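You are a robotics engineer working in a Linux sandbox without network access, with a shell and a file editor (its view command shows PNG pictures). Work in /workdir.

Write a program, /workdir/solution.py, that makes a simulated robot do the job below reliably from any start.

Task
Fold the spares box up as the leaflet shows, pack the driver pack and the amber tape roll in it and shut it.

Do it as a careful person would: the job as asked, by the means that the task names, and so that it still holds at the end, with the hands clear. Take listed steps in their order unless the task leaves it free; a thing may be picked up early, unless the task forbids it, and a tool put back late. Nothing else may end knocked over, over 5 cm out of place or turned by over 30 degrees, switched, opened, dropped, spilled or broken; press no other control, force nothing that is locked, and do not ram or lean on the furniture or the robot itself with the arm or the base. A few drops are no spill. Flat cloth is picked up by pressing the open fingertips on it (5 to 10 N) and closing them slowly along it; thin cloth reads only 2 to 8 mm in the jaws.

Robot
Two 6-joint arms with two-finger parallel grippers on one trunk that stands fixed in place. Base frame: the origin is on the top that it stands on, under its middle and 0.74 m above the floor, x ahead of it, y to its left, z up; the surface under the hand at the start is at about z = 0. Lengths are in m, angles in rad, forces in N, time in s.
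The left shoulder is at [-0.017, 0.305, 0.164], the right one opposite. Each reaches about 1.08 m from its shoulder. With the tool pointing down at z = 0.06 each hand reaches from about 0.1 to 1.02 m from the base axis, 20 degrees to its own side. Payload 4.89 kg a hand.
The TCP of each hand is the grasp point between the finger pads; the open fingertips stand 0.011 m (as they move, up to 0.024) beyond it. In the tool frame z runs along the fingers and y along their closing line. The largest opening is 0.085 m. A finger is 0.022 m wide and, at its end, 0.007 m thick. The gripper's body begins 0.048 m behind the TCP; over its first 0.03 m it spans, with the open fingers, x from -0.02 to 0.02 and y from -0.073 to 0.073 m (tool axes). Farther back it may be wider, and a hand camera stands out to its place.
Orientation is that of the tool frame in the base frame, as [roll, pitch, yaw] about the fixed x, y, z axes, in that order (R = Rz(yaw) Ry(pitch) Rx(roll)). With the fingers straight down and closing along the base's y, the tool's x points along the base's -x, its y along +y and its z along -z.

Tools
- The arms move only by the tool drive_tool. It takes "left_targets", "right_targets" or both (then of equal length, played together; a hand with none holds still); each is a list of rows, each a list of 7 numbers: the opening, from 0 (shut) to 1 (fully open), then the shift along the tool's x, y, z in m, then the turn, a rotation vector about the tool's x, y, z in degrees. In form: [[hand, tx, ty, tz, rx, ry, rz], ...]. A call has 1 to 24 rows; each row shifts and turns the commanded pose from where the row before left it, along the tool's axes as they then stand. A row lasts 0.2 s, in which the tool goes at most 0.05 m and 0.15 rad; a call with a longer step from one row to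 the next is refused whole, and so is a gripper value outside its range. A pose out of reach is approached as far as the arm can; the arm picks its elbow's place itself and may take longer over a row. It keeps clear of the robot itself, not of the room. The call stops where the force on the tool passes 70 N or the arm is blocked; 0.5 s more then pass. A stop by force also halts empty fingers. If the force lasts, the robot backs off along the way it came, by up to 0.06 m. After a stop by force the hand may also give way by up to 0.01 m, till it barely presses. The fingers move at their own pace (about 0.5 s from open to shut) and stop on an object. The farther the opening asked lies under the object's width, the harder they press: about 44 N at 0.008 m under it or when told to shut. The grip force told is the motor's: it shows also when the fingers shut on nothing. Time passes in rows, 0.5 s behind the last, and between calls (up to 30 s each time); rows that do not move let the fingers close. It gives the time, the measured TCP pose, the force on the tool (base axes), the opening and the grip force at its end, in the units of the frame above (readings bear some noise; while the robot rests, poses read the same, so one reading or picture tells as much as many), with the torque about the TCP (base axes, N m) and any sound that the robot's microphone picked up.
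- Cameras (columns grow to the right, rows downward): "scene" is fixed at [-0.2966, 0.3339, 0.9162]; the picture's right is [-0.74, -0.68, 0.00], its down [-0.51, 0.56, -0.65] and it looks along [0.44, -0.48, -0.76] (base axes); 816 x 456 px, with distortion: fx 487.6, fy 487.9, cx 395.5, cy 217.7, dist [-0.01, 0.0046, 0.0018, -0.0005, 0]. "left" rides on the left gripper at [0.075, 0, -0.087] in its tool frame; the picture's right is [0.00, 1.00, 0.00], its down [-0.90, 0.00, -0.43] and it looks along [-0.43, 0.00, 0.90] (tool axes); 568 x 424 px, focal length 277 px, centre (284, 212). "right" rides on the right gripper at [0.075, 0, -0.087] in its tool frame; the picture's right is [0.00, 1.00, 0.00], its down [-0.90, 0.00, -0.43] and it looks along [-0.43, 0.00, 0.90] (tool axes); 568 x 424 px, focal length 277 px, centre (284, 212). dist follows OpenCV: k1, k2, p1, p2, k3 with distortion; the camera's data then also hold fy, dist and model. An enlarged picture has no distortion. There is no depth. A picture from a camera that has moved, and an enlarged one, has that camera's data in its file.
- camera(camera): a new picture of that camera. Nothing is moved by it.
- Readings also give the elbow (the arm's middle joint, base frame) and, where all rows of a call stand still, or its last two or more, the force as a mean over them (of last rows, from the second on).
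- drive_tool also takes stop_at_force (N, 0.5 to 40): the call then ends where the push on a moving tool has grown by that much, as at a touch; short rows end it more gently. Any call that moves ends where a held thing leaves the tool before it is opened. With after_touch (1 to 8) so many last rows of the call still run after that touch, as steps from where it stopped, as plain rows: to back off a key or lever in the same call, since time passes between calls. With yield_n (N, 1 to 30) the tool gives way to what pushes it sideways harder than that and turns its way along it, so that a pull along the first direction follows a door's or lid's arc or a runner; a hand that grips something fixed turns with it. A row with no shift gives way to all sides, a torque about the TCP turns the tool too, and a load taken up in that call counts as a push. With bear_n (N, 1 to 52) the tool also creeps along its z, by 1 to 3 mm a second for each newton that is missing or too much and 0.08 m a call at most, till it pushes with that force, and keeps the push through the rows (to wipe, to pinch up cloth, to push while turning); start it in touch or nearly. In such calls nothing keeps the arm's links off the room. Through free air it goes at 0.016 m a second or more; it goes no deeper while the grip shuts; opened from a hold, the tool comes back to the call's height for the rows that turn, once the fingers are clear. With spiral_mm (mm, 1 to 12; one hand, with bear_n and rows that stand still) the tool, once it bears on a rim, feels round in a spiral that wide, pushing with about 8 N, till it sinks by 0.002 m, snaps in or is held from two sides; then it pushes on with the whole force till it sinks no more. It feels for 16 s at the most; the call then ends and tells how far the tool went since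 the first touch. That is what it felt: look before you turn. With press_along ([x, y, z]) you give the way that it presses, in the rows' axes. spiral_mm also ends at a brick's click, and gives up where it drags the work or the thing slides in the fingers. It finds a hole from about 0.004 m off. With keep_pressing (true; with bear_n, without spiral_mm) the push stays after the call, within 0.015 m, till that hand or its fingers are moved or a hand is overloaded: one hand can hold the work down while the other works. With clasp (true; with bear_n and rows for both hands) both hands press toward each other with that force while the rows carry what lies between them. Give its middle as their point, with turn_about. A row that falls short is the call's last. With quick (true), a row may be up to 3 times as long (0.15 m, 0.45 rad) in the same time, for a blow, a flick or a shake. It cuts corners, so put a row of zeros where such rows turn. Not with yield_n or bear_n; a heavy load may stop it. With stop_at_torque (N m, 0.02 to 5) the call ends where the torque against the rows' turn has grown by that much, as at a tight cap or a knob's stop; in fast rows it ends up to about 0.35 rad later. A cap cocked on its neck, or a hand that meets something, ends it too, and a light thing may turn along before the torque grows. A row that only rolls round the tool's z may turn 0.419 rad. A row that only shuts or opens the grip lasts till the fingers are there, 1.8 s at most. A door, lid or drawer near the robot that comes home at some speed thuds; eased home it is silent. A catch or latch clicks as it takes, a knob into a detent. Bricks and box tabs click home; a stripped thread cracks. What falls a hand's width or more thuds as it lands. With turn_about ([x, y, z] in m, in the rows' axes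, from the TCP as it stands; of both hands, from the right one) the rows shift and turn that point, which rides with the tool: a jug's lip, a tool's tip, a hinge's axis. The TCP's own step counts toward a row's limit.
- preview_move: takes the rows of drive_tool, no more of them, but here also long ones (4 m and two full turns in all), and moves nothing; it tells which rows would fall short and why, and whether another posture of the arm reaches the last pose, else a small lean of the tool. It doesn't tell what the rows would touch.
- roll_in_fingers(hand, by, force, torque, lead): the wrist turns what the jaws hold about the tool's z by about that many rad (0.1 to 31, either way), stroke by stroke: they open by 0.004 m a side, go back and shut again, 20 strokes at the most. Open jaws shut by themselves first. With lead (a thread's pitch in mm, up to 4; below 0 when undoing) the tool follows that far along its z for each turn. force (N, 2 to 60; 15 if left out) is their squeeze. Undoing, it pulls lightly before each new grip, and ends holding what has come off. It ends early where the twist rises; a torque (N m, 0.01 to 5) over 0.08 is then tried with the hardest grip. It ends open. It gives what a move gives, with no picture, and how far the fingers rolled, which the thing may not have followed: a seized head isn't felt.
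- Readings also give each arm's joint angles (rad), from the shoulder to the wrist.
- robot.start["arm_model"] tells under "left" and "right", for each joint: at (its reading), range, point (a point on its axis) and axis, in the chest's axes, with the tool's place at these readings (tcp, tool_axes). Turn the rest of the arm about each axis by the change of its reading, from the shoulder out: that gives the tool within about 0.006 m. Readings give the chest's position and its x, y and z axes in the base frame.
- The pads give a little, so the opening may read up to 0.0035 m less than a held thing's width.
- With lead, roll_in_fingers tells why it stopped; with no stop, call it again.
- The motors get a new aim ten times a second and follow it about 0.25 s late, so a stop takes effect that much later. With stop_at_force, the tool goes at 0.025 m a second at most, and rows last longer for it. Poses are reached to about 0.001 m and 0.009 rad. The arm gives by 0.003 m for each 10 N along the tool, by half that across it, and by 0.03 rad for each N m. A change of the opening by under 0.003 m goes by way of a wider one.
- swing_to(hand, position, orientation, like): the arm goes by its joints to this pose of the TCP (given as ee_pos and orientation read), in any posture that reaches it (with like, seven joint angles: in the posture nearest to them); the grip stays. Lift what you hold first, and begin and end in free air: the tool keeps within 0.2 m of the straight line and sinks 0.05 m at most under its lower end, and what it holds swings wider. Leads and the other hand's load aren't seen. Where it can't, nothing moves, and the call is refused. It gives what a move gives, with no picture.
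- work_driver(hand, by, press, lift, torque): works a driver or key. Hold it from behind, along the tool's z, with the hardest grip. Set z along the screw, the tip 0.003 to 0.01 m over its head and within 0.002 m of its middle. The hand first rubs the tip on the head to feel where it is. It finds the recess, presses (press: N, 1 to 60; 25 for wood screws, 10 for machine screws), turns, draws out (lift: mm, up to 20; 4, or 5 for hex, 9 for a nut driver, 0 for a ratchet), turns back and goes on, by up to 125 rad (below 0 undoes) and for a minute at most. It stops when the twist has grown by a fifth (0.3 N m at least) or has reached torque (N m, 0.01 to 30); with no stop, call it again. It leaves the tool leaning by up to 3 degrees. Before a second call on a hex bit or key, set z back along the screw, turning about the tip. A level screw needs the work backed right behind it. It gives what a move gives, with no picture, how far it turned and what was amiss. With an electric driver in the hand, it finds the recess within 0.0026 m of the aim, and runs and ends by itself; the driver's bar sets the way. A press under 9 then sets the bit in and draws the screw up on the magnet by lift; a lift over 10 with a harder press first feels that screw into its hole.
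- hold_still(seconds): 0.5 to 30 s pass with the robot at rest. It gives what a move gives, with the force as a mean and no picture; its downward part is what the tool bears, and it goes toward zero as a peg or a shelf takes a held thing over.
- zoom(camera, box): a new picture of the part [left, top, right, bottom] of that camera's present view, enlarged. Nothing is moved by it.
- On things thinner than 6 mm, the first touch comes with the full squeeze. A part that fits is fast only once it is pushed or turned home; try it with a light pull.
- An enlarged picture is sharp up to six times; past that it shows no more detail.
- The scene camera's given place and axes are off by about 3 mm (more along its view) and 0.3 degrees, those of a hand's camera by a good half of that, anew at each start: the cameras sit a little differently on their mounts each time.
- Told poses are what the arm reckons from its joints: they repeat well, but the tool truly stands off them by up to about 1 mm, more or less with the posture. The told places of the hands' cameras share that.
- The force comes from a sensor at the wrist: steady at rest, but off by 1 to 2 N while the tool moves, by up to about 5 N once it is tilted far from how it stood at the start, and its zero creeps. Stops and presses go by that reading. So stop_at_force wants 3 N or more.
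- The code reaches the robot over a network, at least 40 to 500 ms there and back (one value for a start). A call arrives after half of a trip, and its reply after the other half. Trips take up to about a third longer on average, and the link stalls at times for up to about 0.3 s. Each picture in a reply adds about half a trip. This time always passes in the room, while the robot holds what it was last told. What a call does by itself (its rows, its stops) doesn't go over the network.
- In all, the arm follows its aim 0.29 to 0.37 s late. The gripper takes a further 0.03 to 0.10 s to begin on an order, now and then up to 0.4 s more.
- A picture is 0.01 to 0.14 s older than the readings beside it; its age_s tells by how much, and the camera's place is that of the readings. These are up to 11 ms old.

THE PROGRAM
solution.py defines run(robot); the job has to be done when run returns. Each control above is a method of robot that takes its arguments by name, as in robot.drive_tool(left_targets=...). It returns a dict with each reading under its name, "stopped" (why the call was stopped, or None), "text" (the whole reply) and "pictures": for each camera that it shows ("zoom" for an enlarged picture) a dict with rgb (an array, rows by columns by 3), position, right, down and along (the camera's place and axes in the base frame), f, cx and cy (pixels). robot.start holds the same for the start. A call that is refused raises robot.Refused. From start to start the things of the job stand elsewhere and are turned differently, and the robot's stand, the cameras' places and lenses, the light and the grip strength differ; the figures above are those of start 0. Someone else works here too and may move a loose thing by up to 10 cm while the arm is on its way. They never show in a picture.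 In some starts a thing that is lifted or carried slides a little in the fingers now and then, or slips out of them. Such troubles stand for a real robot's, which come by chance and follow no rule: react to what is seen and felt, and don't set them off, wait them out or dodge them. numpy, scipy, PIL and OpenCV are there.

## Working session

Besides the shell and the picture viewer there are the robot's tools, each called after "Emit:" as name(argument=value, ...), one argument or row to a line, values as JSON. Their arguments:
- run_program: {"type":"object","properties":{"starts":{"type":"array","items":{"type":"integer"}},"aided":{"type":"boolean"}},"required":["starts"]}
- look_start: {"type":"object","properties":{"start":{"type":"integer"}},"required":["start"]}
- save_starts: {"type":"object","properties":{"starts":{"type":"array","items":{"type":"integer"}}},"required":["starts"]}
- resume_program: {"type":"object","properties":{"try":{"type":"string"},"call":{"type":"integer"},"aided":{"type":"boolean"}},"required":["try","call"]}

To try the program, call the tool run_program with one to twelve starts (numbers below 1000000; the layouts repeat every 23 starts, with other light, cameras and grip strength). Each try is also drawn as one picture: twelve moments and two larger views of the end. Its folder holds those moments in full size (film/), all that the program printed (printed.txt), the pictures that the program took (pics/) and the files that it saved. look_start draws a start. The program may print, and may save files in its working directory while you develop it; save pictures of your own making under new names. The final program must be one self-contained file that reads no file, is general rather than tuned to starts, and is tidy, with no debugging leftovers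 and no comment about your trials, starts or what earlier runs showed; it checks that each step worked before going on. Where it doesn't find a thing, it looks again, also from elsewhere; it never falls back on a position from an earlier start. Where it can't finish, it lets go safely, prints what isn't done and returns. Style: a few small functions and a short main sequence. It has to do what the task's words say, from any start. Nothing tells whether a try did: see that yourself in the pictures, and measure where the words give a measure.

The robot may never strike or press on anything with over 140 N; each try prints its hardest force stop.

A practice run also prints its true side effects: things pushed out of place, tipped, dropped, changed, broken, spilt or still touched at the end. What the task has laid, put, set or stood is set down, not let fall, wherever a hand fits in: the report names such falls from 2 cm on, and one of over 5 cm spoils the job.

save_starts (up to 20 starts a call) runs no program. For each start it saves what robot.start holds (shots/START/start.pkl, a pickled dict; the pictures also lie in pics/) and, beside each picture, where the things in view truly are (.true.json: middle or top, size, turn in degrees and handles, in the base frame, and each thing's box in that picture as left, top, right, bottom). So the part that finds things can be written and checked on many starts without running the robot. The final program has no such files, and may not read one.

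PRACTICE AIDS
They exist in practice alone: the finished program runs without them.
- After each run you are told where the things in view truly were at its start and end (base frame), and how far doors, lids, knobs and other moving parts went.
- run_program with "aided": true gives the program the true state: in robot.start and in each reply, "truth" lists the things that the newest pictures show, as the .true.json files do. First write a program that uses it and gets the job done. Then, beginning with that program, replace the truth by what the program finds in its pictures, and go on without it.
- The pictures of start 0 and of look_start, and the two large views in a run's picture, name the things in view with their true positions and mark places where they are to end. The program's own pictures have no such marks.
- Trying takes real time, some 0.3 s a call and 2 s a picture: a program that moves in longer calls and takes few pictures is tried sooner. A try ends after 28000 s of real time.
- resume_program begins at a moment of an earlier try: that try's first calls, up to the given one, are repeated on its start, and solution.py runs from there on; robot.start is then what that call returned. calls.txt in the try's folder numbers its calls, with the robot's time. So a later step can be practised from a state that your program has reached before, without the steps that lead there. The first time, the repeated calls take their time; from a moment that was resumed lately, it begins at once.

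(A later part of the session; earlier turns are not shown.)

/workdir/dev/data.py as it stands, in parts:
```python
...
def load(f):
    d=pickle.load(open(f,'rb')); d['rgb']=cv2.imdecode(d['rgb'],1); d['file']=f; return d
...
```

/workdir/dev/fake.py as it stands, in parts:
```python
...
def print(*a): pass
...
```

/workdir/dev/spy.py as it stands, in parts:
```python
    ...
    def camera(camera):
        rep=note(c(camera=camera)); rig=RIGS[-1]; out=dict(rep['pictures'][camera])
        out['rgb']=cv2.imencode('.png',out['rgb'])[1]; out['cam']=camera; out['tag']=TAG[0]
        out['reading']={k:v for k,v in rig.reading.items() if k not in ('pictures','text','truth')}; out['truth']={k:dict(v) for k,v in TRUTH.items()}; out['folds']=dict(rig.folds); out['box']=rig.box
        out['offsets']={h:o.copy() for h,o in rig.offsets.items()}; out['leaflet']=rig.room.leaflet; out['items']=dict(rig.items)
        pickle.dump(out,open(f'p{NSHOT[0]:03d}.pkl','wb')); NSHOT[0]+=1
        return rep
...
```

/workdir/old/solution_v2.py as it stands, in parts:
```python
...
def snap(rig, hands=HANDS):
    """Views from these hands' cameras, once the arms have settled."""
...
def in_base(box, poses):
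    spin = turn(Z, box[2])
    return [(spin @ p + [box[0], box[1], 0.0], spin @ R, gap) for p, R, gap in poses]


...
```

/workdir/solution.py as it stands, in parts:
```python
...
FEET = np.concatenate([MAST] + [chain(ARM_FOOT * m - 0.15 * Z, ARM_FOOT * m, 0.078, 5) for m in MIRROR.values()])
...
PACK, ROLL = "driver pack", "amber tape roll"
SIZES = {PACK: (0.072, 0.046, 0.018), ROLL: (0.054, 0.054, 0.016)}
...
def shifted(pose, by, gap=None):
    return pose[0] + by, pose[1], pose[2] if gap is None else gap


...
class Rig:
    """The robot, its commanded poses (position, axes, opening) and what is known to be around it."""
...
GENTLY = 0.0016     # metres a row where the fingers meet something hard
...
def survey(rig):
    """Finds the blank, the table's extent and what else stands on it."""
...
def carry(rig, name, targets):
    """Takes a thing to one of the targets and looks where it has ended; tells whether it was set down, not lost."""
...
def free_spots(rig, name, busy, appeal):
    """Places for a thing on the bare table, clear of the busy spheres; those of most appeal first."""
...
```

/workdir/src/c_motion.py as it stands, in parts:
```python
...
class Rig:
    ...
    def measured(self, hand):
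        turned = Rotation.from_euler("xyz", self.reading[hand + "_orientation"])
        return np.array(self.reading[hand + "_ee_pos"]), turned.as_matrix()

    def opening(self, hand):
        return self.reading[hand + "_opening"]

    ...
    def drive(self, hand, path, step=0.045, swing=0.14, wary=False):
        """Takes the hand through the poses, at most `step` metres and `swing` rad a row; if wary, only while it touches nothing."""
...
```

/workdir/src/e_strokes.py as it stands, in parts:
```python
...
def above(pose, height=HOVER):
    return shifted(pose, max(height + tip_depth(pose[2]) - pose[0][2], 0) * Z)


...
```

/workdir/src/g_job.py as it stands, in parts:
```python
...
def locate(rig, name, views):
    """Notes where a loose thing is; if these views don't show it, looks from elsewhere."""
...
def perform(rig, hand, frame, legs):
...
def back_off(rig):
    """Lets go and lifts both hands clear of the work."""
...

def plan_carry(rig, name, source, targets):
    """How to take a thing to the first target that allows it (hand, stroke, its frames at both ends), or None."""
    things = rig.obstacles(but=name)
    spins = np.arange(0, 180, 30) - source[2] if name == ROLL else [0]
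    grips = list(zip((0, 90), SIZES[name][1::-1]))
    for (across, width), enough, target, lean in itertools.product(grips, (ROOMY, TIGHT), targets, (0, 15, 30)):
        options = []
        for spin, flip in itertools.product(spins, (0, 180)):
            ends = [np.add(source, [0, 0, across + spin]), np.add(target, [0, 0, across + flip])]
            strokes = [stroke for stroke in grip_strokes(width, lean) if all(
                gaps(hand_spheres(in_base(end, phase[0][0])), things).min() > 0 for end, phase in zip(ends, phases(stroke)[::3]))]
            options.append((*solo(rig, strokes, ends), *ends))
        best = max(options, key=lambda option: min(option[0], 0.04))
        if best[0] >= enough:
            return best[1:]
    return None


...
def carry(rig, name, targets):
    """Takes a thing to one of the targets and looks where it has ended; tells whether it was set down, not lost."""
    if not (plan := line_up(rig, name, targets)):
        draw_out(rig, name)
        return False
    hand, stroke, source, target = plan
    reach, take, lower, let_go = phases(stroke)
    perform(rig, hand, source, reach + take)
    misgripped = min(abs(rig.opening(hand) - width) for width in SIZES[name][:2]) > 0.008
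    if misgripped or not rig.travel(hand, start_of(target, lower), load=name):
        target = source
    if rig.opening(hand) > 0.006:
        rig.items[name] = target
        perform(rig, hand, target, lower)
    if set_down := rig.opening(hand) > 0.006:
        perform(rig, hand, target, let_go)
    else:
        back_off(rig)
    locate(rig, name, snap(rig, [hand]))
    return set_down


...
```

```bash
cd /workdir && grep -n "class Rig" -A230 src/*.py | cut -d- -f3- | head -300; grep -n "back_off" src/*.py; cat dev/b; ls dev
```

```text
src/c_motion.py:81:class Rig:
    """The robot, its commanded poses (position, axes, opening) and what is known to be around it."""

    def __init__(self, robot):
        self.robot, self.reading = robot, robot.start
        self.aim = {hand: (*self.measured(hand), min(self.opening(hand), FULL_OPEN)) for hand in HANDS}
        self.box, self.offsets = None, {hand: np.zeros(3) for hand in HANDS}
        self.room, self.folds, self.clicks, self.items, self.packed = Room(), {}, 0, {}, set()
        self.random = np.random.default_rng(0)

    def measured(self, hand):
        turned = Rotation.from_euler("xyz", self.reading[hand + "_orientation"])
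        return np.array(self.reading[hand + "_ee_pos"]), turned.as_matrix()

    def opening(self, hand):
        return self.reading[hand + "_opening"]

    def force(self, hand):
        return np.array(self.reading[hand + "_contact_force"])

    def joints(self, hand):
        return np.delete(self.reading[hand + "_joint angles"], 2)

    def spheres(self, hand):
        return arm_spheres(hand, self.joints(hand), self.aim[hand][2])

    def drive(self, hand, path, step=0.045, swing=0.14, wary=False):
        """Takes the hand through the poses, at most `step` metres and `swing` rad a row; if wary, only while it touches nothing."""
        todo, jolts = fine_steps([self.aim[hand]] + list(path), step, swing), 0
        for _ in range(len(todo) + 5):
            rows, last = rows_through(self.aim[hand], todo[:24])
            self.reading = self.robot.drive_tool(**{hand + "_targets": rows}, **({"stop_at_force": 8} if wary else {}))
            stop, mate_aim = self.reading["stopped"] or "", self.aim[other(hand)]
            self.clicks += self.reading["text"].count("click")
            if not stop and "out of reach" not in self.reading["text"]:
                self.aim[hand], todo = last, todo[24:]
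                if not todo:
                    return
                continue
            for each in HANDS if stop else [hand]:
                self.aim[each] = (*self.measured(each), self.aim[each][2])
            # Slow work on the card goes on after a jolt. Card that bends between the fingers is
            # reported as lost, so the callers check their grip themselves.
            jolts += "force" in stop
            if wary or not ("left the tool" in stop or "force" in stop and step < 0.02 and jolts < 3):
                break
            if np.linalg.norm(self.aim[other(hand)][0] - mate_aim[0]) > 0.003:
                self.drive(other(hand), [mate_aim], 0.002)
            reached = np.argmin([np.linalg.norm(p - self.aim[hand][0]) for p, _, _ in todo[:24]])
            todo = fine_steps([self.aim[hand]] + todo[reached:], step / (1 + jolts), swing)
        raise Failed(f"the {hand} arm was held up ({stop or 'out of reach'})")

    def wait(self, seconds):
        self.reading = self.robot.hold_still(seconds=seconds)

    def places(self):
        return {**self.items, **{name: berth(self.box, name) for name in self.packed}}

    def obstacles(self, but=None):
        things = [thing_spheres(name, pose) for name, pose in self.places().items() if name != but]
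        return np.concatenate([np.zeros((0, 4)), *things] + ([box_spheres(self.box, self.folds)] if self.box is not None else []))

    def route(self, hand, goal, load):
        """The joint angles at the corners of a clear way to the goal, or None."""
        start, end = joints_for(hand, *self.aim[hand][:2]), joints_for(hand, *goal[:2])
        start = self.joints(hand) if np.isnan(start).any() else start
        if np.isnan(end).any():
            return None
        things, mate = self.obstacles(but=load), self.spheres(other(hand))

        def clearance(q):
            spheres = laden_spheres(hand, q, SIZES[load][1]) if load else arm_spheres(hand, q, goal[2])
            low = spheres[..., -10:, 2].min(-1) - 0.02
            return np.minimum.reduce([self.room.arm_gaps(spheres), gaps(spheres, mate),
                                      gaps(spheres[..., 20:, :], things), low])

        def passable(*corners):
            q = through(corners)
            need = np.minimum.reduce([np.full(len(q), 0.025)] + [
                gap - 0.003 + 0.03 * abs(q - edge).max(1) for gap, edge in zip(at_ends, (start, end))])
            return (clearance(q[::5]) >= need[::5]).all() and (clearance(q) >= need).all()

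        if gaps(arm_spheres(hand, end, goal[2]), mate) < 0.008:
            return None
        at_ends = clearance(np.array([start, end]))
        for z in (0.11 if load else 0.0, 0.13, 0.18, 0.25, 0.33):
            raised = [joints_for(hand, np.maximum(p, [-9, -9, z]), R) for p, R, _ in (self.aim[hand], goal)]
            corners = [start, *(q for q in raised if not np.isnan(q).any()), end]
            if passable(*corners):
                return corners
        return detour(start, end, passable, self.random)

    def travel(self, hand, goal, load=None):
        """Goes to the goal through free air; tells whether there was a way."""
        if np.linalg.norm(self.aim[hand][0] - goal[0]) + 0.1 * np.linalg.norm(angle_between(self.aim[hand], goal)) < 3e-4:
            return True
        if not (corners := self.route(hand, goal, load)):
            return False
        tcp, axes = skeleton(hand, through(corners))[5:]
        self.drive(hand, thinned([self.aim[hand]] + [(p, R, goal[2]) for p, R in zip(tcp, axes)]))
        if np.linalg.norm(self.measured(hand)[0] - goal[0]) > 0.0025:
            self.aim[hand] = (*self.measured(hand), goal[2])
            self.drive(hand, [goal])
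        return True

    def gather(self, goals):
        """Takes the hands to these poses one after the other; a hand without one, or in the way, steps aside."""
        goals = {**ASIDE, **goals}
        ends = {hand: arm_spheres(hand, joints_for(hand, p, R), gap) for hand, (p, R, gap) in goals.items()}
        for blocker in (None, *HANDS):
            if blocker:
                self.travel(blocker, shifted(ASIDE[blocker], 0, self.aim[blocker][2]))
            free, first = max((gaps(ends[hand], self.spheres(other(hand))), hand) for hand in HANDS)
            if free > 0.03 and all([self.travel(hand, goals[hand]) for hand in (first, other(first), first)][1:]):
                return
        raise Failed("the arms have no clear way")


def through(corners):
    return np.concatenate([np.linspace(a, b, 2 + int(abs(b - a).max() / 0.05))[1:] for a, b in zip(corners, corners[1:])])


def shortened(way, passable):
    """The way without the corners that can be cut."""
    if len(way) < 3:
        return list(way)
    farthest = next((i for i in range(len(way) - 1, 1, -1) if passable(way[0], way[i])), 1)
    return [way[0]] + shortened(way[farthest:], passable)


def detour(start, end, passable, random):
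    """Grows trees of ways from both postures, with the fingers about down, till they meet; None if they don't."""
    trees = [[[start]], [[end]]]
    nearest = lambda tree, q: min(tree, key=lambda way: abs(way[-1] - q) @ [1, 1, 1, 0.3, 0.3, 0.2])
    for count in range(500):
        wish = start + random.uniform(-0.1, 1.1, 6) * (end - start) + random.normal(size=6) * [0.2, 0.35, 0.35, 0, 0.1, 0.3]
        wish[1] = max(wish[1] - 0.2, -0.8)
        wish[3] = wish[1] + wish[2]
        way = nearest(trees[count % 2], wish)
        new = np.clip(way[-1] + (wish - way[-1]) * min(0.3 / abs(wish - way[-1]).max(), 1), JOINT_LOW, JOINT_HIGH)
        if passable(way[-1], new):
            trees[count % 2].append(way + [new])
            there, back = (nearest(tree, new) for tree in trees)
            if passable(there[-1], back[-1]):
                return shortened(there + back[::-1], passable)
    return None


def angle_between(a, b):
    return Rotation.from_matrix(a[1].T @ b[1]).as_rotvec()


def rows_through(pose, path):
    """Rows for drive_tool, rounded so that no error adds up, and the pose at which they end."""
    rows = []
    for goal in path:
        shift = np.round(pose[1].T @ (goal[0] - pose[0]), 4)
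        spin = np.round(np.degrees(angle_between(pose, goal)), 1)
        rows.append([float(value) for value in (np.clip(goal[2] / FULL_OPEN, 0, 1), *shift, *spin)])
        pose = pose[0] + pose[1] @ shift, pose[1] @ turn(spin, 1), goal[2]
    return rows, pose


def fine_steps(path, step, swing):
    steps = []
    for a, b in zip(path, path[1:]):
        spin = angle_between(a, b)
        count = int(np.ceil(max(np.linalg.norm(b[0] - a[0]) / step, np.linalg.norm(spin) / swing, 1)))
        for share in np.arange(1, count + 1) / count:
            steps.append((a[0] + share * (b[0] - a[0]), a[1] @ Rotation.from_rotvec(share * spin).as_matrix(), b[2]))
    return steps


def thinned(path):
    """Leaves out the poses that one row can skip."""
    kept = [path[0]]
    for pose, following in zip(path[1:], path[2:]):
        if np.linalg.norm(following[0] - kept[-1][0]) > 0.045 or np.linalg.norm(angle_between(kept[-1], following)) > 0.14:
            kept.append(pose)
    return kept[1:] + [path[-1]]
src/g_job.py:128:def back_off(rig):
src/g_job.py:174:    back_off(rig)
src/g_job.py:215:        back_off(rig)
src/g_job.py:317:        back_off(rig)
src/g_job.py:329:        back_off(rig)
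#!/bin/bash
cd /workdir; cat src/*.py dev/dbg.py $(for x in "$@"; do echo dev/$x.py; done) > solution.py; python3 -m py_compile solution.py
at
b
c1.py
data.py
dbg.py
e3.py
ed.py
ends.py
fake.py
l
lay.py
lf.py
lf2.py
m.py
p1.py
p209.py
pv.py
q.py
reach.py
real.py
res.py
ring.py
room.py
rp.py
s
s1.py
s2.py
simplan.py
slips.py
spy.py
st.py
state.py
stub.py
t1.py
t2.py
t3.py
t4.py
tk.py
v1.py
v2.py
v3.py
v4.py
v5.py
v6.py
v7.py
v8.py
v9.py
wb.py
wb2.py
wb3.py
zy.py
zz.py
```

```bash
cd /workdir && sed -n 1,60p src/b_box.py; grep -n "def above" -A5 src/*.py; grep -n "def berth" -B8 -A22 src/*.py | cut -d- -f3-; grep -n "GENTLY\b" src/*.py | head -3; grep -n "def laden_spheres" -A10 src/*.py; grep -n "def tip_pose" -A8 src/*.py
```

```text
# ---------------------------------------------------------------- the blank
# Its frame: origin under the middle of the floor panel, y toward the lid. Outlines are in mm.

CARD = 0.003


def both_halves(half):
    return half + [(-x, y) for x, y in reversed(half)]


def cut_blank():
    """name -> (parent, a point of the crease, the way from it into the panel, outline)."""
    panels = {
        "floor": (None, (0, 0), Y, both_halves([(86.3, -81.7), (86.3, 81.7)])),
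        "front": ("floor", (0, -81.7), -Y, both_halves([(87.8, -132.6), (87.8, -81.7)])),
        "rim": ("front", (0, -132.6), -Y, both_halves([(84, -139.4), (84, -132.6)])),
        "inner": ("rim", (0, -139.4), -Y, both_halves([(81, -188.3), (84, -139.4)])),
        "back": ("floor", (0, 81.7), Y, both_halves([(86.3, 81.7), (86.3, 132.6)])),
        "lid": ("back", (0, 132.6), Y, both_halves([(82.2, 132.6), (82.2, 285.6)])),
        "flap": ("lid", (0, 285.6), Y, both_halves([(76.5, 285.6), (64.7, 327.6)]))}
    for s, mark in ((-1, "-"), (1, "+")):
        wing = [(82.2, 138.2), (91, 140), (100, 146), (110, 157), (118, 171), (124, 186), (124, 262), (82.2, 278.5)]
        side = [(86.3, -78.8), (137.2, -78.8), (137.2, 78.8), (86.3, 78.8)]
        ear = [(89.3, 78.8), (135.3, 78.8), (135.3, 117), (125, 137), (89.3, 137)]
        panels["wing" + mark] = ("lid", (s * 82.2, 222), s * X, [(s * x, y) for x, y in wing])
        panels["side" + mark] = ("floor", (s * 86.3, 0), s * X, [(s * x, y) for x, y in side])
        for e, end in ((-1, "front ear"), (1, "back ear")):
            panels[end + mark] = ("side" + mark, (s * 112, e * 78.3), e * Y, [(s * x, e * y) for x, y in ear])
    lay = lambda mm: np.c_[np.reshape(mm, (-1, 2)) / 1000, np.full(np.size(mm) // 2, CARD / 2)]
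    return {name: (parent, lay(crease)[0], way, lay(outline)) for name, (parent, crease, way, outline) in panels.items()}


PANELS = cut_blank()
LOCKED = {"side-": 89.5, "side+": 89.5, "front ear-": 90, "front ear+": 90, "front": 89.5, "rim": 90, "inner": 89}
SHUT = {"back": 88, "lid": 92, "flap": 78}


def panel_frame(name, folds):
    """Turn and shift that take a panel from the flat blank to where the folds (degrees) put it."""
    parent, crease, way, _ = PANELS[name]
    if parent is None:
        return np.eye(3), np.zeros(3)
    R, t = panel_frame(parent, folds)
    if not folds.get(name):
        return R, t
    bend = turn(np.cross(way, Z), folds[name])
    return R @ bend, t + R @ (crease - bend @ crease)


def folded(name, folds, points=None):
    R, t = panel_frame(name, folds)
    return (PANELS[name][3] if points is None else points) @ R.T + t


def panel_points(name, spacing):
    outline = PANELS[name][3]
    low, high = outline.min(0), outline.max(0)
    return lattice(*(np.linspace(low[i], high[i], 2 + int((high[i] - low[i]) / spacing)) for i in (0, 1)), CARD / 2)
src/e_strokes.py:32:def above(pose, height=HOVER):
src/e_strokes.py-33-    return shifted(pose, max(height + tip_depth(pose[2]) - pose[0][2], 0) * Z)
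src/e_strokes.py-34-
src/e_strokes.py-35-
src/e_strokes.py-36-def arc(crease, way, radius, degrees):
src/e_strokes.py-37-    return crease + radius * (np.cos(np.radians(degrees)) * way + np.sin(np.radians(degrees)) * Z)
    return np.c_[points, np.full(len(points), 0.002)]


PACK, ROLL = "driver pack", "amber tape roll"
SIZES = {PACK: (0.072, 0.046, 0.018), ROLL: (0.054, 0.054, 0.016)}
BERTHS = {PACK: (0.031, 0.008, 0), ROLL: (-0.04, 0.0, 0)}      # where they go in the box


src/b_box.py:75:def berth(box, name):
    return np.array([*place(box, BERTHS[name])[:2], box[2]])


def lies_inside(box, name, pose):
    """Whether a thing lies in the box, clear of where the lid's wings and flap come down."""
    half = abs(turn(Z, (pose[2] - box[2]) * (name == PACK))) @ SIZES[name] / 2
    return (abs(local(box, [*pose[:2], 0]) - 0.007 * Y) + half < [0.08, 0.072, 1]).all()


def thing_spheres(name, pose):
    """The room over a loose thing that fingers which come down beside it must keep out of."""
    points = place(pose, lattice(*(np.linspace(-1, 1, 4) * (size / 2 - 0.01) for size in SIZES[name][:2]), 0.03))
    return np.c_[points, np.full(len(points), 0.01)]
src/e_strokes.py:12:GENTLY = 0.0016     # metres a row where the fingers meet something hard
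src/e_strokes.py:48:    return [([clear, near], 0.04), ([shifted(pose, -depth * Z)], GENTLY), BREAK, ([near], 0.004), ([clear], 0.04)]
src/e_strokes.py:66:    return [([above(outside), shifted(outside, 0.007 * Z)], 0.04), ([outside], 0.001), SKIM, ([outside] + rise[:1] * 3, GENTLY),
src/a_geom.py:144:def laden_spheres(hand, q, gap):
src/a_geom.py-145-    """The arm with a thing in its jaws."""
src/a_geom.py-146-    tcp, axes = skeleton(hand, q)[5:]
src/a_geom.py-147-    return np.concatenate([arm_spheres(hand, q, gap), chain(tcp - 0.03 * axes[..., 0], tcp + 0.03 * axes[..., 0], 0.027, 3)], -2)
src/a_geom.py-148-
src/a_geom.py-149-
src/a_geom.py-150-TRUNK_LINKS, SHOULDER_LINKS, HAND_LINKS = slice(0, 13), slice(3, 8), slice(26, None)
src/a_geom.py-151-MAST = np.concatenate([chain([-0.01, 0, 0.025], [-0.01, 0, 0.03], 0.048, 1),
src/a_geom.py-152-                       chain([0.028, 0, 0.072], [-0.06, 0, 0.072], 0.034, 4),
src/a_geom.py-153-                       chain([-0.02, 0, 0.1], [-0.14, 0, 0.8], 0.024, 26)])
src/a_geom.py-154-FEET = np.concatenate([MAST] + [chain(ARM_FOOT * m - 0.15 * Z, ARM_FOOT * m, 0.078, 5) for m in MIRROR.values()])
src/e_strokes.py:27:def tip_pose(point, R, gap=0.0):
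src/e_strokes.py-28-    """The pose that has the point between the fingertips."""
src/e_strokes.py-29-    return np.asarray(point) - tip_depth(gap) * R[:, 2], R, gap
src/e_strokes.py-30-
src/e_strokes.py-31-
src/e_strokes.py-32-def above(pose, height=HOVER):
src/e_strokes.py-33-    return shifted(pose, max(height + tip_depth(pose[2]) - pose[0][2], 0) * Z)
src/e_strokes.py-34-
src/e_strokes.py-35-
```

```bash
cd /workdir && cat dev/spy.py dev/dbg.py | head -120; grep -rh "left the tool" runs/*/printed.txt | cut -c1-330 | tail -40
```

```text
# ---- spying wrappers: log estimates against the truth (if aided) and keep the pictures
import traceback
TAG=['survey']
def fmt(a,b,m=360):
    d=turn(Z,-b[2])[:2,:2]@(a-b)[:2]*1000
    return '%.1f,%.1f,%.1f'%(*d,(a[2]-b[2]+m/2)%m-m/2)
def spy(robot):
    d,c=robot.drive_tool,robot.camera
    def drive_tool(**k):
        r=d(**k)
        if (r['stopped'] and 'left the tool' not in r['stopped']) or 'heard' in r['text'] or 'leant' in r['text'] or 'out of reach' in r['text']:
            h=list(k)[0][:-8]; print('    !',f"t={r['t']:.0f}",h, (r['stopped'] or '')[:70], *[l[:90] for l in r['text'].split('\n') if 'heard' in l or 'leant' in l or 'out of reach' in l], np.array(r[h+'_ee_pos']) if r['stopped'] else '')
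        return r
    def camera(camera):
        rep=note(c(camera=camera)); rig=RIGS[-1]; out=dict(rep['pictures'][camera])
        out['rgb']=cv2.imencode('.png',out['rgb'])[1]; out['cam']=camera; out['tag']=TAG[0]
        out['reading']={k:v for k,v in rig.reading.items() if k not in ('pictures','text','truth')}; out['truth']={k:dict(v) for k,v in TRUTH.items()}; out['folds']=dict(rig.folds); out['box']=rig.box
        out['offsets']={h:o.copy() for h,o in rig.offsets.items()}; out['leaflet']=rig.room.leaflet; out['items']=dict(rig.items)
        pickle.dump(out,open(f'p{NSHOT[0]:03d}.pkl','wb')); NSHOT[0]+=1
        return rep
    robot.drive_tool=drive_tool; robot.camera=camera
def wrapped(name,before=None,after=None):
    f=globals()[name]
    def g(*a,**k):
        if before: before(*a,**k)
        try: r=f(*a,**k)
        except Failed as e:
            if not getattr(e,'told',0): print('  FAILED in',name,':',str(e)[:60]); e.told=1
            raise
        if after: after(r,*a,**k)
        return r
    globals()[name]=g
def after_look(views,rig,*s):
    out=f"   <t={rig.reading['t']:.0f} p{NSHOT[0]-1} {rig.box[0]:.3f},{rig.box[1]:.3f},{rig.box[2]:.0f} n={len(views)} a={agreement(views,rig.box,rig.folds):.2f}>"
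    T=true_folds()
    if 'spares box' in TRUTH: out+=' e='+fmt(rig.box,true_box())
    else: T=rig.folds
    out+=' '+' '.join(f"{SHORT[k]}={v:.0f}/{rig.folds.get(k,0):.0f}" for k,v in T.items() if abs(v-LASTF.get(k,0))>2.5 or abs(v-rig.folds.get(k,0))>(25 if 'ear' in k else 8))
    LASTF.update({k:v for k,v in T.items() if abs(v-LASTF.get(k,0))>2.5}); print(out)
def after_locate(_,rig,name,views):
    t=TRUTH.get(name); print(f'   <{name[-4:]} p{NSHOT[0]-1}>',np.round(rig.items[name],3), fmt(rig.items[name],np.array([*t['centre'][:2],t['yaw']]),180) if t else '')
def after_survey(_,rig):
    L=true_leaflet(); r=rig.room; print('leaflet',r.leaflet,fmt(r.leaflet,L) if L is not None and r.leaflet is not None else L,'walls',np.array(r.walls),'x',MAP[r.to_edge>0][:,0].min().round(3),MAP[r.to_edge>0][:,0].max().round(3),'clutter',(r.to_clutter==0).sum(),'off',*(1000*o for o in rig.offsets.values()))
    pickle.dump((r.__dict__,rig.box,rig.items,rig.offsets),open('room.pkl','wb'))
def tag(t): TAG[0]=t; print('#',t)
_init=Rig.__init__
def init(s,robot): spy(robot); _init(s,robot); RIGS.append(s); note(robot.start)
Rig.__init__=init
wrapped('look',None,after_look); wrapped('locate',None,after_locate); wrapped('survey',None,after_survey)
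wrapped('fold',lambda rig,step:tag(step)); wrapped('slide_box',lambda *a:tag('slide'),lambda _,rig,s:print('   <goal>',rig.box.round(3)))
wrapped('carry',lambda rig,name,t:tag('carry '+name),lambda ok,*a: ok or print('  lost')); wrapped('confirm')
_run=run
def run(robot):
    try: _run(robot)
    except Exception: print(traceback.format_exc()[-900:])
    print('end t',RIGS[-1].reading['t'],'cpu',round(time.process_time()))
def after_plan(r,rig,name,source,targets):
    if r and TAG[0].startswith('carry'): print('   <plan>',r[0],np.round(r[2],3),np.round(r[3],3),'lean',round(np.degrees(np.arccos(-r[1][0][0][0][1][2,2]))))
wrapped('plan_carry',None,after_plan)
_travel=Rig.travel
def travel(rig,hand,goal,load=None):
    ok=_travel(rig,hand,goal,load)
    if load and not (ok and rig.opening(hand)>0.03): print('  carried',ok,round(rig.opening(hand),4))
    return ok
Rig.travel=travel


# ---- development aids
import builtins, time, pickle
from PIL import Image
np.set_printoptions(precision=4, suppress=True, linewidth=200)
def print(*a):
    with open('log.txt', 'a') as f: builtins.print(*a, file=f)
TRUTH = {}
NAMES = {'side-':'left side','side+':'right side','front ear-':'left front ear','front ear+':'right front ear','back ear-':'left back ear','back ear+':'right back ear','front':'front wall','rim':'wall top','inner':'inner wall','back':'back wall','lid':'lid','wing-':'left lid wing','wing+':'right lid wing','flap':'lid flap'}
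SHORT = dict(zip(NAMES,'S- S+ FE- FE+ BE- BE+ FR RIM IN BK LID W- W+ FL'.split()))
def note(rep):
    for t in TRUTH.values(): t['old']=1
    for t in rep.get('truth') or []: TRUTH[t['name']] = dict(t)
    return rep
def true_folds():
    return {k: TRUTH['spares box '+n]['now'] for k, n in NAMES.items() if 'spares box '+n in TRUTH}
def true_box():
    t = TRUTH['spares box']; return np.array([*t['centre'][:2], t['yaw']])
def true_leaflet():
    t = TRUTH.get('box leaflet')
    return None if t is None else np.array([*place((*t['centre'][:2], t['yaw']), [0, -0.0965, 0])[:2], t['yaw']])
LASTF={}
def peek(rig, cam, tag='', save=None, full=False):
    rep = note(rig.robot.camera(camera=cam))
    if save: Image.fromarray(rep['pictures'][cam]['rgb']).save(save + '.png')
    if 'spares box' in TRUTH:
        f=true_folds()
        b=tuple(true_box()); print(f'   <{tag}>', *(b if b!=LASTF.get('b') else ()), LASTF.update(b=b) or TRUTH['spares box']['tilt'] or '', ' '.join(f"{SHORT[k]}={v:.0f}{'?' if TRUTH['spares box '+NAMES[k]].get('old') else ''}" for k, v in f.items() if full or abs(v-LASTF.get(k,0)) > 0.9))
        LASTF.update({k:v for k,v in f.items() if full or abs(v-LASTF.get(k,0))>0.9})
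    return rep['pictures'][cam]
def closeup(rig, name, pt=(0,0,0.03), size=0.16):
    p=rig.robot.start['pictures'].get('scene') or rig.robot.camera(camera='scene')['pictures']['scene']
    d=place(rig.box,pt)-np.array(p['position']); z=d@p['along']; u=p['cx']+p['f']*(d@p['right'])/z; v=p['cy']+p['f']*(d@p['down'])/z; r=p['f']*size/z
    rep=note(rig.robot.zoom(camera='scene',box=[int(max(0,u-1.3*r)),int(max(0,v-r*.75)),int(min(815,u+1.3*r)),int(min(455,v+r*.75))]))
    Image.fromarray(rep['pictures']['zoom']['rgb']).save(name+'.png')
def show(rig, tag='', hands=HANDS):
    out = f"{tag}"
    Q = turn(Z, -rig.box[2]) if rig.box is not None else np.eye(3); f = lambda v: ','.join(f'{round(x)}' for x in v)
    for h in hands:
        out += f" e={f(Q @ (rig.measured(h)[0] - rig.aim[h][0]) * 1000)} F={f(Q @ rig.force(h))} o={rig.opening(h)*1000:.0f} g={rig.reading[h+chr(95)+"grasp_force"]:.0f}"
    extra=[l for l in rig.reading['text'].split('\n') if not l.startswith(('left_','right_','t:','chest','left joints','right joints','stops so far'))]
    print(out, *extra)
RIGS=[]
NSHOT=[0]
def keep(rig, cam, tag=''):
    rep=note(rig.robot.camera(camera=cam)); pic=dict(rep['pictures'][cam]); out=dict(pic)
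    out['rgb']=cv2.imencode('.png',pic['rgb'])[1]; out['cam']=cam; out['tag']=tag
    out['reading']={k:v for k,v in rig.reading.items() if k not in ('pictures','text','truth')}; out['truth']={k:dict(v) for k,v in TRUTH.items()}; out['folds']=dict(rig.folds); out['box']=rig.box
    pickle.dump(out,open(f'p{NSHOT[0]:03d}.pkl','wb')); NSHOT[0]+=1
    return pic
```

```bash
cd /workdir && python - <<'EOF'
import re
def sub(path, a, b):
    s=open(path).read(); assert s.count(a)==1,(path,a,s.count(a)); open(path,'w').write(s.replace(a,b))
sub('src/c_motion.py','''    def drive(self, hand, path, step=0.045, swing=0.14, wary=False):
        """Takes the hand through the poses, at most `step` metres and `swing` rad a row; if wary, only while it touches nothing."""
''','''    def drive(self, hand, path, step=0.045, swing=0.14, wary=False, laden=False):
        """Takes the hand through the poses, at most `step` metres and `swing` rad a row.
        If wary, it goes on only while it touches nothing; if laden, only while it holds its load."""
''')
sub('src/c_motion.py','''                self.aim[each] = (*self.measured(each), self.aim[each][2])
            # Slow''','''                self.aim[each] = (*self.measured(each), self.aim[each][2])
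            if laden and not self.holds(hand):
                return
            # Slow''')
sub('src/c_motion.py','''    def force(self, hand):
''','''    def holds(self, hand):
        return self.opening(hand) > 0.006

    def force(self, hand):
''')
sub('src/g_job.py','''    if rig.opening(hand) > 0.006:
        rig.items[name] = target
        perform(rig, hand, target, lower)
    if set_down := rig.opening(hand) > 0.006:
        perform(rig, hand, target, let_go)
    else:
        back_off(rig)
''','''    for poses, step in lower:
        if rig.holds(hand):
            rig.items[name] = target
            rig.drive(hand, in_base(target, poses), step, laden=True)
    if set_down := rig.holds(hand):
        perform(rig, hand, target, let_go)
    else:
        withdraw(rig, hand)
''')
sub('src/g_job.py','''    back_off(rig)
    locate(rig, name, snap(rig, [hand]))


def line_up''','''    withdraw(rig, hand)
    locate(rig, name, snap(rig, [hand]))


def line_up''')
sub('src/g_job.py','''def plan_carry(''','''def withdraw(rig, hand):
    """Lifts an empty hand with its fingers still shut: spread in the roll's hole, they would take it along."""
    rig.drive(hand, [above(rig.aim[hand], 0.14)], 0.012)


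def plan_carry(''')
EOF
cat src/*.py > tmp/new.py; diff old/solution_v2.py tmp/new.py; grep -n "def hold_strokes" -A16 src/e_strokes.py; cat dev/s; grep -l "draw" runs/1[0-3]*/log.txt | head; grep -n "def shifted" -A4 src/*.py; grep -n "def snap" -A10 src/*.py
```

```text
339a340,342
>     def holds(self, hand):
>         return self.opening(hand) > 0.006
> 
349,350c352,354
<     def drive(self, hand, path, step=0.045, swing=0.14, wary=False):
<         """Takes the hand through the poses, at most `step` metres and `swing` rad a row; if wary, only while it touches nothing."""
---
>     def drive(self, hand, path, step=0.045, swing=0.14, wary=False, laden=False):
>         """Takes the hand through the poses, at most `step` metres and `swing` rad a row.
>         If wary, it goes on only while it touches nothing; if laden, only while it holds its load."""
363a368,369
>             if laden and not self.holds(hand):
>                 return
1373a1380,1384
> def withdraw(rig, hand):
>     """Lifts an empty hand with its fingers still shut: spread in the roll's hole, they would take it along."""
>     rig.drive(hand, [above(rig.aim[hand], 0.14)], 0.012)
> 
> 
1411c1422
<     back_off(rig)
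---
>     withdraw(rig, hand)
1446,1449c1457,1461
<     if rig.opening(hand) > 0.006:
<         rig.items[name] = target
<         perform(rig, hand, target, lower)
<     if set_down := rig.opening(hand) > 0.006:
---
>     for poses, step in lower:
>         if rig.holds(hand):
>             rig.items[name] = target
>             rig.drive(hand, in_base(target, poses), step, laden=True)
>     if set_down := rig.holds(hand):
1452c1464
<         back_off(rig)
---
>         withdraw(rig, hand)
51:def hold_strokes(spots, *shapes, depth=0.01, height=CARD, leans=(22,)):
52-    """Ways to hold the blank down at one of these spots, clear of the panels in these shapes."""
53-    raised = np.concatenate([box_spheres((0, 0, 0), folds, 0.009) for folds in shapes])
54-    slants = [(0, 0), *itertools.product(leans, range(0, 360, 45))]
55-    for (x, y), (lean, toward), yaw in itertools.product(spots, slants, range(0, 360, 90)):
56-        stroke = press_stroke(touch_pose([x, y, height], down(toward + yaw, lean, toward), -Z), depth)
57-        if gaps(hand_spheres(fine_steps(stroke[0][0][:1] + stroke[1][0], 0.02, 1)[:-1]), raised).min() > 0.005:
58-            yield stroke
59-
60-
61-def pry_legs(crease, way, length, R, upto, push=0.007):
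62-    """Pushes on a flat panel's edge and takes it up by friction, so that it stays off the table."""
63-    at = lambda point: touch_pose(point - 0.003 * Z, R, -way)
64-    outside = at(crease + (length + 0.006) * way)
65-    rise = [at(arc(crease, way, length - push, a)) for a in np.linspace(0, upto, 1 + upto // 9)]
66-    return [([above(outside), shifted(outside, 0.007 * Z)], 0.04), ([outside], 0.001), SKIM, ([outside] + rise[:1] * 3, GENTLY),
67-            (rise[1:], 0.004), ([at(crease + (length + 0.006) * way + 0.8 * length * Z)], 0.012)]
#!/usr/bin/env python3
"""compact summary of the newest run (or run number)"""
import sys,glob,re,os
D=glob.glob('/workdir/runs/*'); n=int(sys.argv[1]) if sys.argv[1:] else max(int(os.path.basename(d).split('_')[0]) for d in D)
for d in sorted(glob.glob(f'/workdir/runs/{n:03d}_*'),key=lambda d:int(d.split('start')[1])):
    k=int(d.split('start')[1]); out=f'[{k}={k%23}]'; worst=0
    for l in open(d+'/log.txt'):
        l=l.strip()
        if l.startswith('# '): out+=' '+l[2:].replace('front ear','FE').replace('back ear','BE').replace('carry amber tape ','').replace('carry driver ','').replace('side','S').replace('wing','W')
        elif l.startswith('<t='):
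            m=re.search(r'n=(\d+) a=([\d.]+)>(?: e=(\S+))?(.*)',l)
            if int(m[1])>2 or float(m[2])<0.94: out+=f'(n{m[1]} a{m[2]})'
            if m[3]: worst=max(worst,*[abs(float(x)) for x in m[3].split(',')[:2]])
            R={'S':(80,93),'FE':(78,92),'BE':(80,95),'W':(87,99),'FL':(64,92),'BK':(5,92)}
            for nm,a,b in re.findall(r'(\S+)=(-?\d+)/(-?\d+)',m[4]):
                lo,hi=R.get(nm.rstrip('+-'),(0,0)); a=int(a)
                if not(lo<=a<=hi) and not (nm[1]=='E' and -14<a<2) and not (nm,round(a/10)) in (('FR',3),('FR',9),('RIM',5),('RIM',9),('RIM',10),('IN',0),('IN',8),('IN',9),('LID',9),('LID',0)) and a!=0: out+=f'<{nm}={a}/{b}>'
        elif l.startswith('!'): out+=' cc' if 'click, click' in l else ' {'+re.sub(r'stopped in row \d+ \(\w+ hand\): |the force on the tool | hand out of reach.*can','',l[2:])[:70]+'}'
        elif l.startswith('leaflet'): out+=' '+re.sub(r'\s+',' ',l.split('] ',1)[1] if l[8]=='[' else l).split(' off')[0]
        elif l.startswith(('<','Looking')): pass
        else: out+=' ['+l[:150]+']'
    print(out,f'err {worst}')
src/c_motion.py:72:def shifted(pose, by, gap=None):
src/c_motion.py-73-    return pose[0] + by, pose[1], pose[2] if gap is None else gap
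src/c_motion.py-74-
src/c_motion.py-75-
src/c_motion.py-76-# ---------------------------------------------------------------- motion
src/d_vision.py:98:def snap(rig, hands=HANDS):
src/d_vision.py-99-    """Views from these hands' cameras, once the arms have settled."""
src/d_vision.py-100-    rig.wait(0.5)
src/d_vision.py-101-    views = [View(rig.robot.camera(camera=hand)["pictures"][hand], rig.offsets[hand],
src/d_vision.py-102-                  np.r_[FEET, rig.spheres(hand)[:23], rig.spheres(other(hand))], rig.opening(hand)) for hand in hands]
src/d_vision.py-103-    for view in views:
src/d_vision.py-104-        view.hide_leaflet(rig.room.leaflet)
src/d_vision.py-105-    return views
src/d_vision.py-106-
src/d_vision.py-107-
src/d_vision.py-108-# ---------------------------------------------------------------- finding things
```

```bash
cd /workdir && cat > dev/lad.py <<'EOF'

import builtins
_drive=Rig.drive
def drive(rig,hand,path,*a,**k):
    _drive(rig,hand,path,*a,**k)
    if k.get('laden') and (rig.reading['stopped'] or rig.opening(hand)<0.04): print('laden',rig.reading['t'],rig.reading['stopped'],rig.opening(hand),rig.measured(hand)[0][2])
Rig.drive=drive
_withdraw=withdraw
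def withdraw(rig,hand):
    print('withdraw',rig.reading['t'],rig.opening(hand),rig.measured(hand)[0]); _withdraw(rig,hand)
_draw=draw_out
def draw_out(rig,name):
    print('draw_out',name,rig.reading['t']); _draw(rig,name)
EOF
cat src/*.py dev/lad.py > solution.py; python -m py_compile solution.py; grep -l "lost" runs/1[23]*/log.txt | xargs grep -c "lost"
```

```text
runs/121_start103/log.txt:1
runs/121_start104/log.txt:1
runs/121_start92/log.txt:1
runs/121_start97/log.txt:1
runs/121_start98/log.txt:1
runs/123_start103/log.txt:1
runs/126_start100/log.txt:2
runs/126_start102/log.txt:1
runs/126_start105/log.txt:1
runs/126_start113/log.txt:1
runs/133_start3090/log.txt:1
```

Emit:
run_program(
  starts=[4616,211,4612],
)

```text
start 4616: the program ran to its end; ended at 962 s after 443 calls; force stops 0; side effects: none; picture: runs/136_start4616/film.png
truly, at the start (base frame, m): spares box middle [0.175, -0.055, 0.002], turned -178.0 degrees; driver pack middle [0.136, 0.26, 0.009], turned 115.0 degrees; spares box inside top [0.175, -0.057, 0.003], turned -178.0 degrees; amber tape roll middle [0.245, 0.208, 0.008], turned 70.0 degrees; box leaflet middle [0.527, -0.122, 0.133], turned -91.0 degrees; clogged hot end middle [0.38, 1.02, 0.06], turned -90.0 degrees; spares box left side middle [0.287, -0.052, 0.002], turned to 0.0 degrees (shut 90.0, open 0.0); spares box left back ear middle [0.29, -0.159, 0.002], turned to 0.0 degrees (shut 90.0, open 0.0); spares box left front ear middle [0.284, 0.055, 0.002], turned to -0.0 degrees (shut 90.0, open 0.0)
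truly, at the end (base frame, m): spares box middle [0.375, 0.187, 0.002], turned 138.0 degrees; spares box lid middle [0.37, 0.181, 0.053], turned to 92.2 degrees (shut 90.0, open 0.0); spares box right lid wing middle [0.312, 0.238, 0.033], turned to 92.0 degrees (shut 90.0, open 0.0); spares box right side middle [0.31, 0.245, 0.027], turned to 89.5 degrees (shut 90.0, open 0.0); spares box wall top middle [0.427, 0.245, 0.052], turned to 92.4 degrees (shut 90.0, open 0.0); spares box left lid wing middle [0.433, 0.129, 0.033], turned to 90.5 degrees (shut 90.0, open 0.0); spares box lid flap middle [0.422, 0.239, 0.032], turned to 87.4 degrees (shut 90.0, open 0.0); spares box back wall middle [0.319, 0.125, 0.027], turned to 87.5 degrees (shut 90.0, open 0.0); spares box left side middle [0.439, 0.129, 0.027], turned to 89.5 degrees (shut 90.0, open 0.0); spares box inner wall middle [0.425, 0.242, 0.027], turned to 86.8 degrees (shut 90.0, open 0.0); spares box front wall middle [0.429, 0.248, 0.027], turned to 89.4 degrees (shut 90.0, open 0.0); box leaflet middle [0.527, -0.122, 0.133], turned -91.0 degrees
truly, parts that move: spares box left side turns from 90 (shut) to 0 (open) degrees: 0 at the start, 0 to 144.6 on the way, 89.5 at the end; spares box left back ear turns from 90 (shut) to 0 (open) degrees: 0 at the start, -23.6 to 147.1 on the way, 89.4 at the end; spares box left front ear turns from 90 (shut) to 0 (open) degrees: -0 at the start, -23.7 to 139.6 on the way, 89.6 at the end; spares box back wall turns from 90 (shut) to 0 (open) degrees: -0 at the start, -0.2 to 90.5 on the way, 87.5 at the end; spares box lid turns from 90 (shut) to 0 (open) degrees: 0 at the start, -2.7 to 92.2 on the way, 92.2 at the end; spares box left lid wing turns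 from 90 (shut) to 0 (open) degrees: 0 at the start, 0 to 160.3 on the way, 90.5 at the end; spares box right back ear turns from 90 (shut) to 0 (open) degrees: 0 at the start, -10.5 to 150.9 on the way, 89.4 at the end; spares box right lid wing turns from 90 (shut) to 0 (open) degrees: 0 at the start, 0 to 154.1 on the way, 92 at the end

start 211: the program ran to its end; ended at 927 s after 425 calls; force stops 1, the hardest at 70 N; side effects: none; picture: runs/136_start211/film.png
truly, at the start (base frame, m): spares box middle [0.248, -0.04, 0.002], turned 160.0 degrees; driver pack middle [0.223, 0.221, 0.009], turned 68.0 degrees; spares box inside top [0.248, -0.042, 0.003], turned 160.0 degrees; amber tape roll middle [0.004, 0.179, 0.008], turned 50.0 degrees; box leaflet middle [0.564, -0.037, 0.133], turned -85.0 degrees; spares box left front ear middle [0.39, 0.022, 0.002], turned to -0.0 degrees (shut 90.0, open 0.0); spares box left side middle [0.354, -0.079, 0.002], turned to 0.0 degrees (shut 90.0, open 0.0); spares box left back ear middle [0.317, -0.179, 0.002], turned to 0.0 degrees (shut 90.0, open 0.0); spares box front wall middle [0.285, 0.06, 0.002], turned to -0.0 degrees (shut 90.0, open 0.0); spares box wall top middle [0.295, 0.087, 0.002], turned to -0.0 degrees (shut 90.0, open 0.0); spares box inner wall middle [0.305, 0.114, 0.002], turned to -0.0 degrees (shut 90.0, open 0.0)
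truly, at the end (base frame, m): spares box middle [0.348, 0.225, 0.002], turned 156.0 degrees; spares box lid middle [0.345, 0.218, 0.053], turned to 92.1 degrees (shut 90.0, open 0.0); spares box right lid wing middle [0.272, 0.254, 0.033], turned to 93.4 degrees (shut 90.0, open 0.0); spares box right side middle [0.268, 0.259, 0.027], turned to 89.4 degrees (shut 90.0, open 0.0); spares box left lid wing middle [0.421, 0.188, 0.033], turned to 90.3 degrees (shut 90.0, open 0.0); spares box left side middle [0.427, 0.19, 0.027], turned to 89.4 degrees (shut 90.0, open 0.0); spares box wall top middle [0.379, 0.297, 0.052], turned to 91.3 degrees (shut 90.0, open 0.0); spares box back wall middle [0.314, 0.149, 0.027], turned to 87.5 degrees (shut 90.0, open 0.0); spares box lid flap middle [0.376, 0.289, 0.032], turned to 87.5 degrees (shut 90.0, open 0.0); box leaflet middle [0.564, -0.037, 0.133], turned -85.0 degrees; spares box inner wall middle [0.377, 0.293, 0.027], turned to 87.9 degrees (shut 90.0, open 0.0); spares box front wall middle [0.38, 0.3, 0.027], turned to 89.4 degrees (shut 90.0, open 0.0); spares box left front ear middle [0.432, 0.274, 0.027], turned to 89.6 degrees (shut 90.0, open 0.0)
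truly, parts that move: spares box left front ear turns from 90 (shut) to 0 (open) degrees: -0 at the start, -14 to 141.7 on the way, 89.6 at the end; spares box left side turns from 90 (shut) to 0 (open) degrees: 0 at the start, 0 to 141.4 on the way, 89.4 at the end; spares box left back ear turns from 90 (shut) to 0 (open) degrees: 0 at the start, -14 to 151.2 on the way, 89.6 at the end; spares box front wall turns from 90 (shut) to 0 (open) degrees: -0 at the start, -0.1 to 90.5 on the way, 89.4 at the end; spares box wall top turns from 90 (shut) to 0 (open) degrees: -0 at the start, -0 to 96.8 on the way, 91.3 at the end; spares box inner wall turns from 90 (shut) to 0 (open) degrees: -0 at the start, -0 to 107.5 on the way, 87.9 at the end; spares box back wall turns from 90 (shut) to 0 (open) degrees: -0 at the start, -0.2 to 90.5 on the way, 87.5 at the end; spares box lid turns from 90 (shut) to 0 (open) degrees: 0 at the start, -2.7 to 92.1 on the way, 92.1 at the end

start 4612: the program ran to its end; ended at 1168 s after 505 calls; force stops 2, the hardest at 70 N; side effects: none; picture: runs/136_start4612/film.png
truly, at the start (base frame, m): spares box middle [0.082, 0.158, 0.002], turned -179.0 degrees; driver pack middle [0.211, 0.404, 0.009], turned 177.0 degrees; spares box inside top [0.082, 0.157, 0.003], turned -179.0 degrees; amber tape roll middle [0.285, 0.263, 0.008], turned -175.0 degrees; box leaflet middle [0.49, 0.103, 0.133], turned -109.0 degrees; spares box left back ear middle [0.196, 0.054, 0.002], turned to 0.0 degrees (shut 90.0, open 0.0); spares box left side middle [0.194, 0.161, 0.002], turned to 0.0 degrees (shut 90.0, open 0.0); spares box left lid wing middle [0.188, -0.052, 0.002], turned to 0.0 degrees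 (shut 90.0, open 0.0); spares box left front ear middle [0.192, 0.268, 0.002], turned to -0.0 degrees (shut 90.0, open 0.0)
truly, at the end (base frame, m): spares box middle [0.282, 0.15, 0.002], turned 149.0 degrees; spares box wall top middle [0.322, 0.217, 0.052], turned to 92.2 degrees (shut 90.0, open 0.0); spares box right lid wing middle [0.211, 0.188, 0.034], turned to 93.3 degrees (shut 90.0, open 0.0); spares box lid flap middle [0.318, 0.21, 0.033], turned to 87.6 degrees (shut 90.0, open 0.0); spares box front wall middle [0.324, 0.22, 0.027], turned to 89.4 degrees (shut 90.0, open 0.0); spares box right back ear middle [0.192, 0.112, 0.027], turned to 89.4 degrees (shut 90.0, open 0.0); spares box inner wall middle [0.321, 0.214, 0.027], turned to 87.0 degrees (shut 90.0, open 0.0); spares box right side middle [0.208, 0.194, 0.027], turned to 89.6 degrees (shut 90.0, open 0.0); spares box lid middle [0.279, 0.143, 0.053], turned to 92.0 degrees (shut 90.0, open 0.0); box leaflet middle [0.49, 0.103, 0.133], turned -109.0 degrees; spares box back wall middle [0.24, 0.078, 0.027], turned to 87.5 degrees (shut 90.0, open 0.0); spares box left lid wing middle [0.351, 0.104, 0.034], turned to 89.8 degrees (shut 90.0, open 0.0); spares box left side middle [0.357, 0.105, 0.027], turned to 89.6 degrees (shut 90.0, open 0.0); spares box left back ear middle [0.292, 0.052, 0.027], turned to 89.4 degrees (shut 90.0, open 0.0)
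truly, parts that move: spares box left back ear turns from 90 (shut) to 0 (open) degrees: 0 at the start, -17.4 to 148.7 on the way, 89.4 at the end; spares box left side turns from 90 (shut) to 0 (open) degrees: 0 at the start, 0 to 142.3 on the way, 89.6 at the end; spares box left lid wing turns from 90 (shut) to 0 (open) degrees: 0 at the start, 0 to 159.4 on the way, 89.8 at the end; spares box left front ear turns from 90 (shut) to 0 (open) degrees: -0 at the start, -17.4 to 142.2 on the way, 89.6 at the end; spares box front wall turns from 90 (shut) to 0 (open) degrees: -0 at the start, -0.1 to 90.5 on the way, 89.4 at the end; spares box back wall turns from 90 (shut) to 0 (open) degrees: -0 at the start, -0.3 to 90.5 on the way, 87.5 at the end; spares box right side turns from 90 (shut) to 0 (open) degrees: 0 at the start, 0 to 143.4 on the way, 89.6 at the end; spares box wall top turns from 90 (shut) to 0 (open) degrees: -0 at the start, -0 to 97.2 on the way, 92.2 at the end
```

```bash
cd /workdir && tail -n 20 runs/136_*/printed.txt
```

```text
==> runs/136_start211/printed.txt <==

==> runs/136_start4612/printed.txt <==

==> runs/136_start4616/printed.txt <==
```

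```bash
cd /workdir && cat > dev/lad2.py <<'EOF'

MODE=[None]
def where(rig,hand,name):
    t=[t for t in rig.robot.camera(camera=hand)['truth'] if t['name']==name]
    return t[0]['centre'] if t else None
_drive=Rig.drive
def drive(rig,hand,path,step=0.045,*a,**k):
    if k.get('laden') and MODE[0]=='hole' and step==GENTLY:
        here=rig.aim[hand]
        _drive(rig,hand,[shifted(path[-1],0,0.0)],0.004)
        _drive(rig,hand,[shifted(path[-1],0,0.08)]*3+[shifted(here,0.01*Z,0.08)]+[shifted(here,0.01*Z,0.0)]*4,0.01)
        MODE[0]=None
    _drive(rig,hand,path,step,*a,**k)
    if k.get('laden') and MODE[0]=='early':
        here=rig.aim[hand]
        _drive(rig,hand,[shifted(here,0,0.08)]*3+[shifted(here,0.01*Z,0.08)]+[shifted(here,0.01*Z,0.0)]*4,0.01)
        MODE[0]=None
Rig.drive=drive
_withdraw=withdraw
def withdraw(rig,hand):
    print('  withdraw from',rig.opening(hand),rig.measured(hand)[0]); _withdraw(rig,hand)
    print('  then',rig.measured(hand)[0],'roll',where(rig,hand,ROLL),'pack',where(rig,hand,PACK))
def run(robot):
    rig=Rig(robot); survey(rig)
    for name,mode in ((ROLL,'hole'),(ROLL,'early'),(PACK,'early')):
        MODE[0]=mode; here=rig.items[name][:2]
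        print(name,mode)
        print(' ->',carry(rig,name,free_spots(rig,name,FEET,lambda b:-abs(np.linalg.norm(b[0,:2]-here)-0.1))),rig.items[name])
    for name in SIZES:
        print('draw',name,rig.items[name]); draw_out(rig,name); print(' ->',rig.items[name])
EOF
cat src/*.py dev/lad2.py > solution.py; python -m py_compile solution.py
```

```text
(no output)
```

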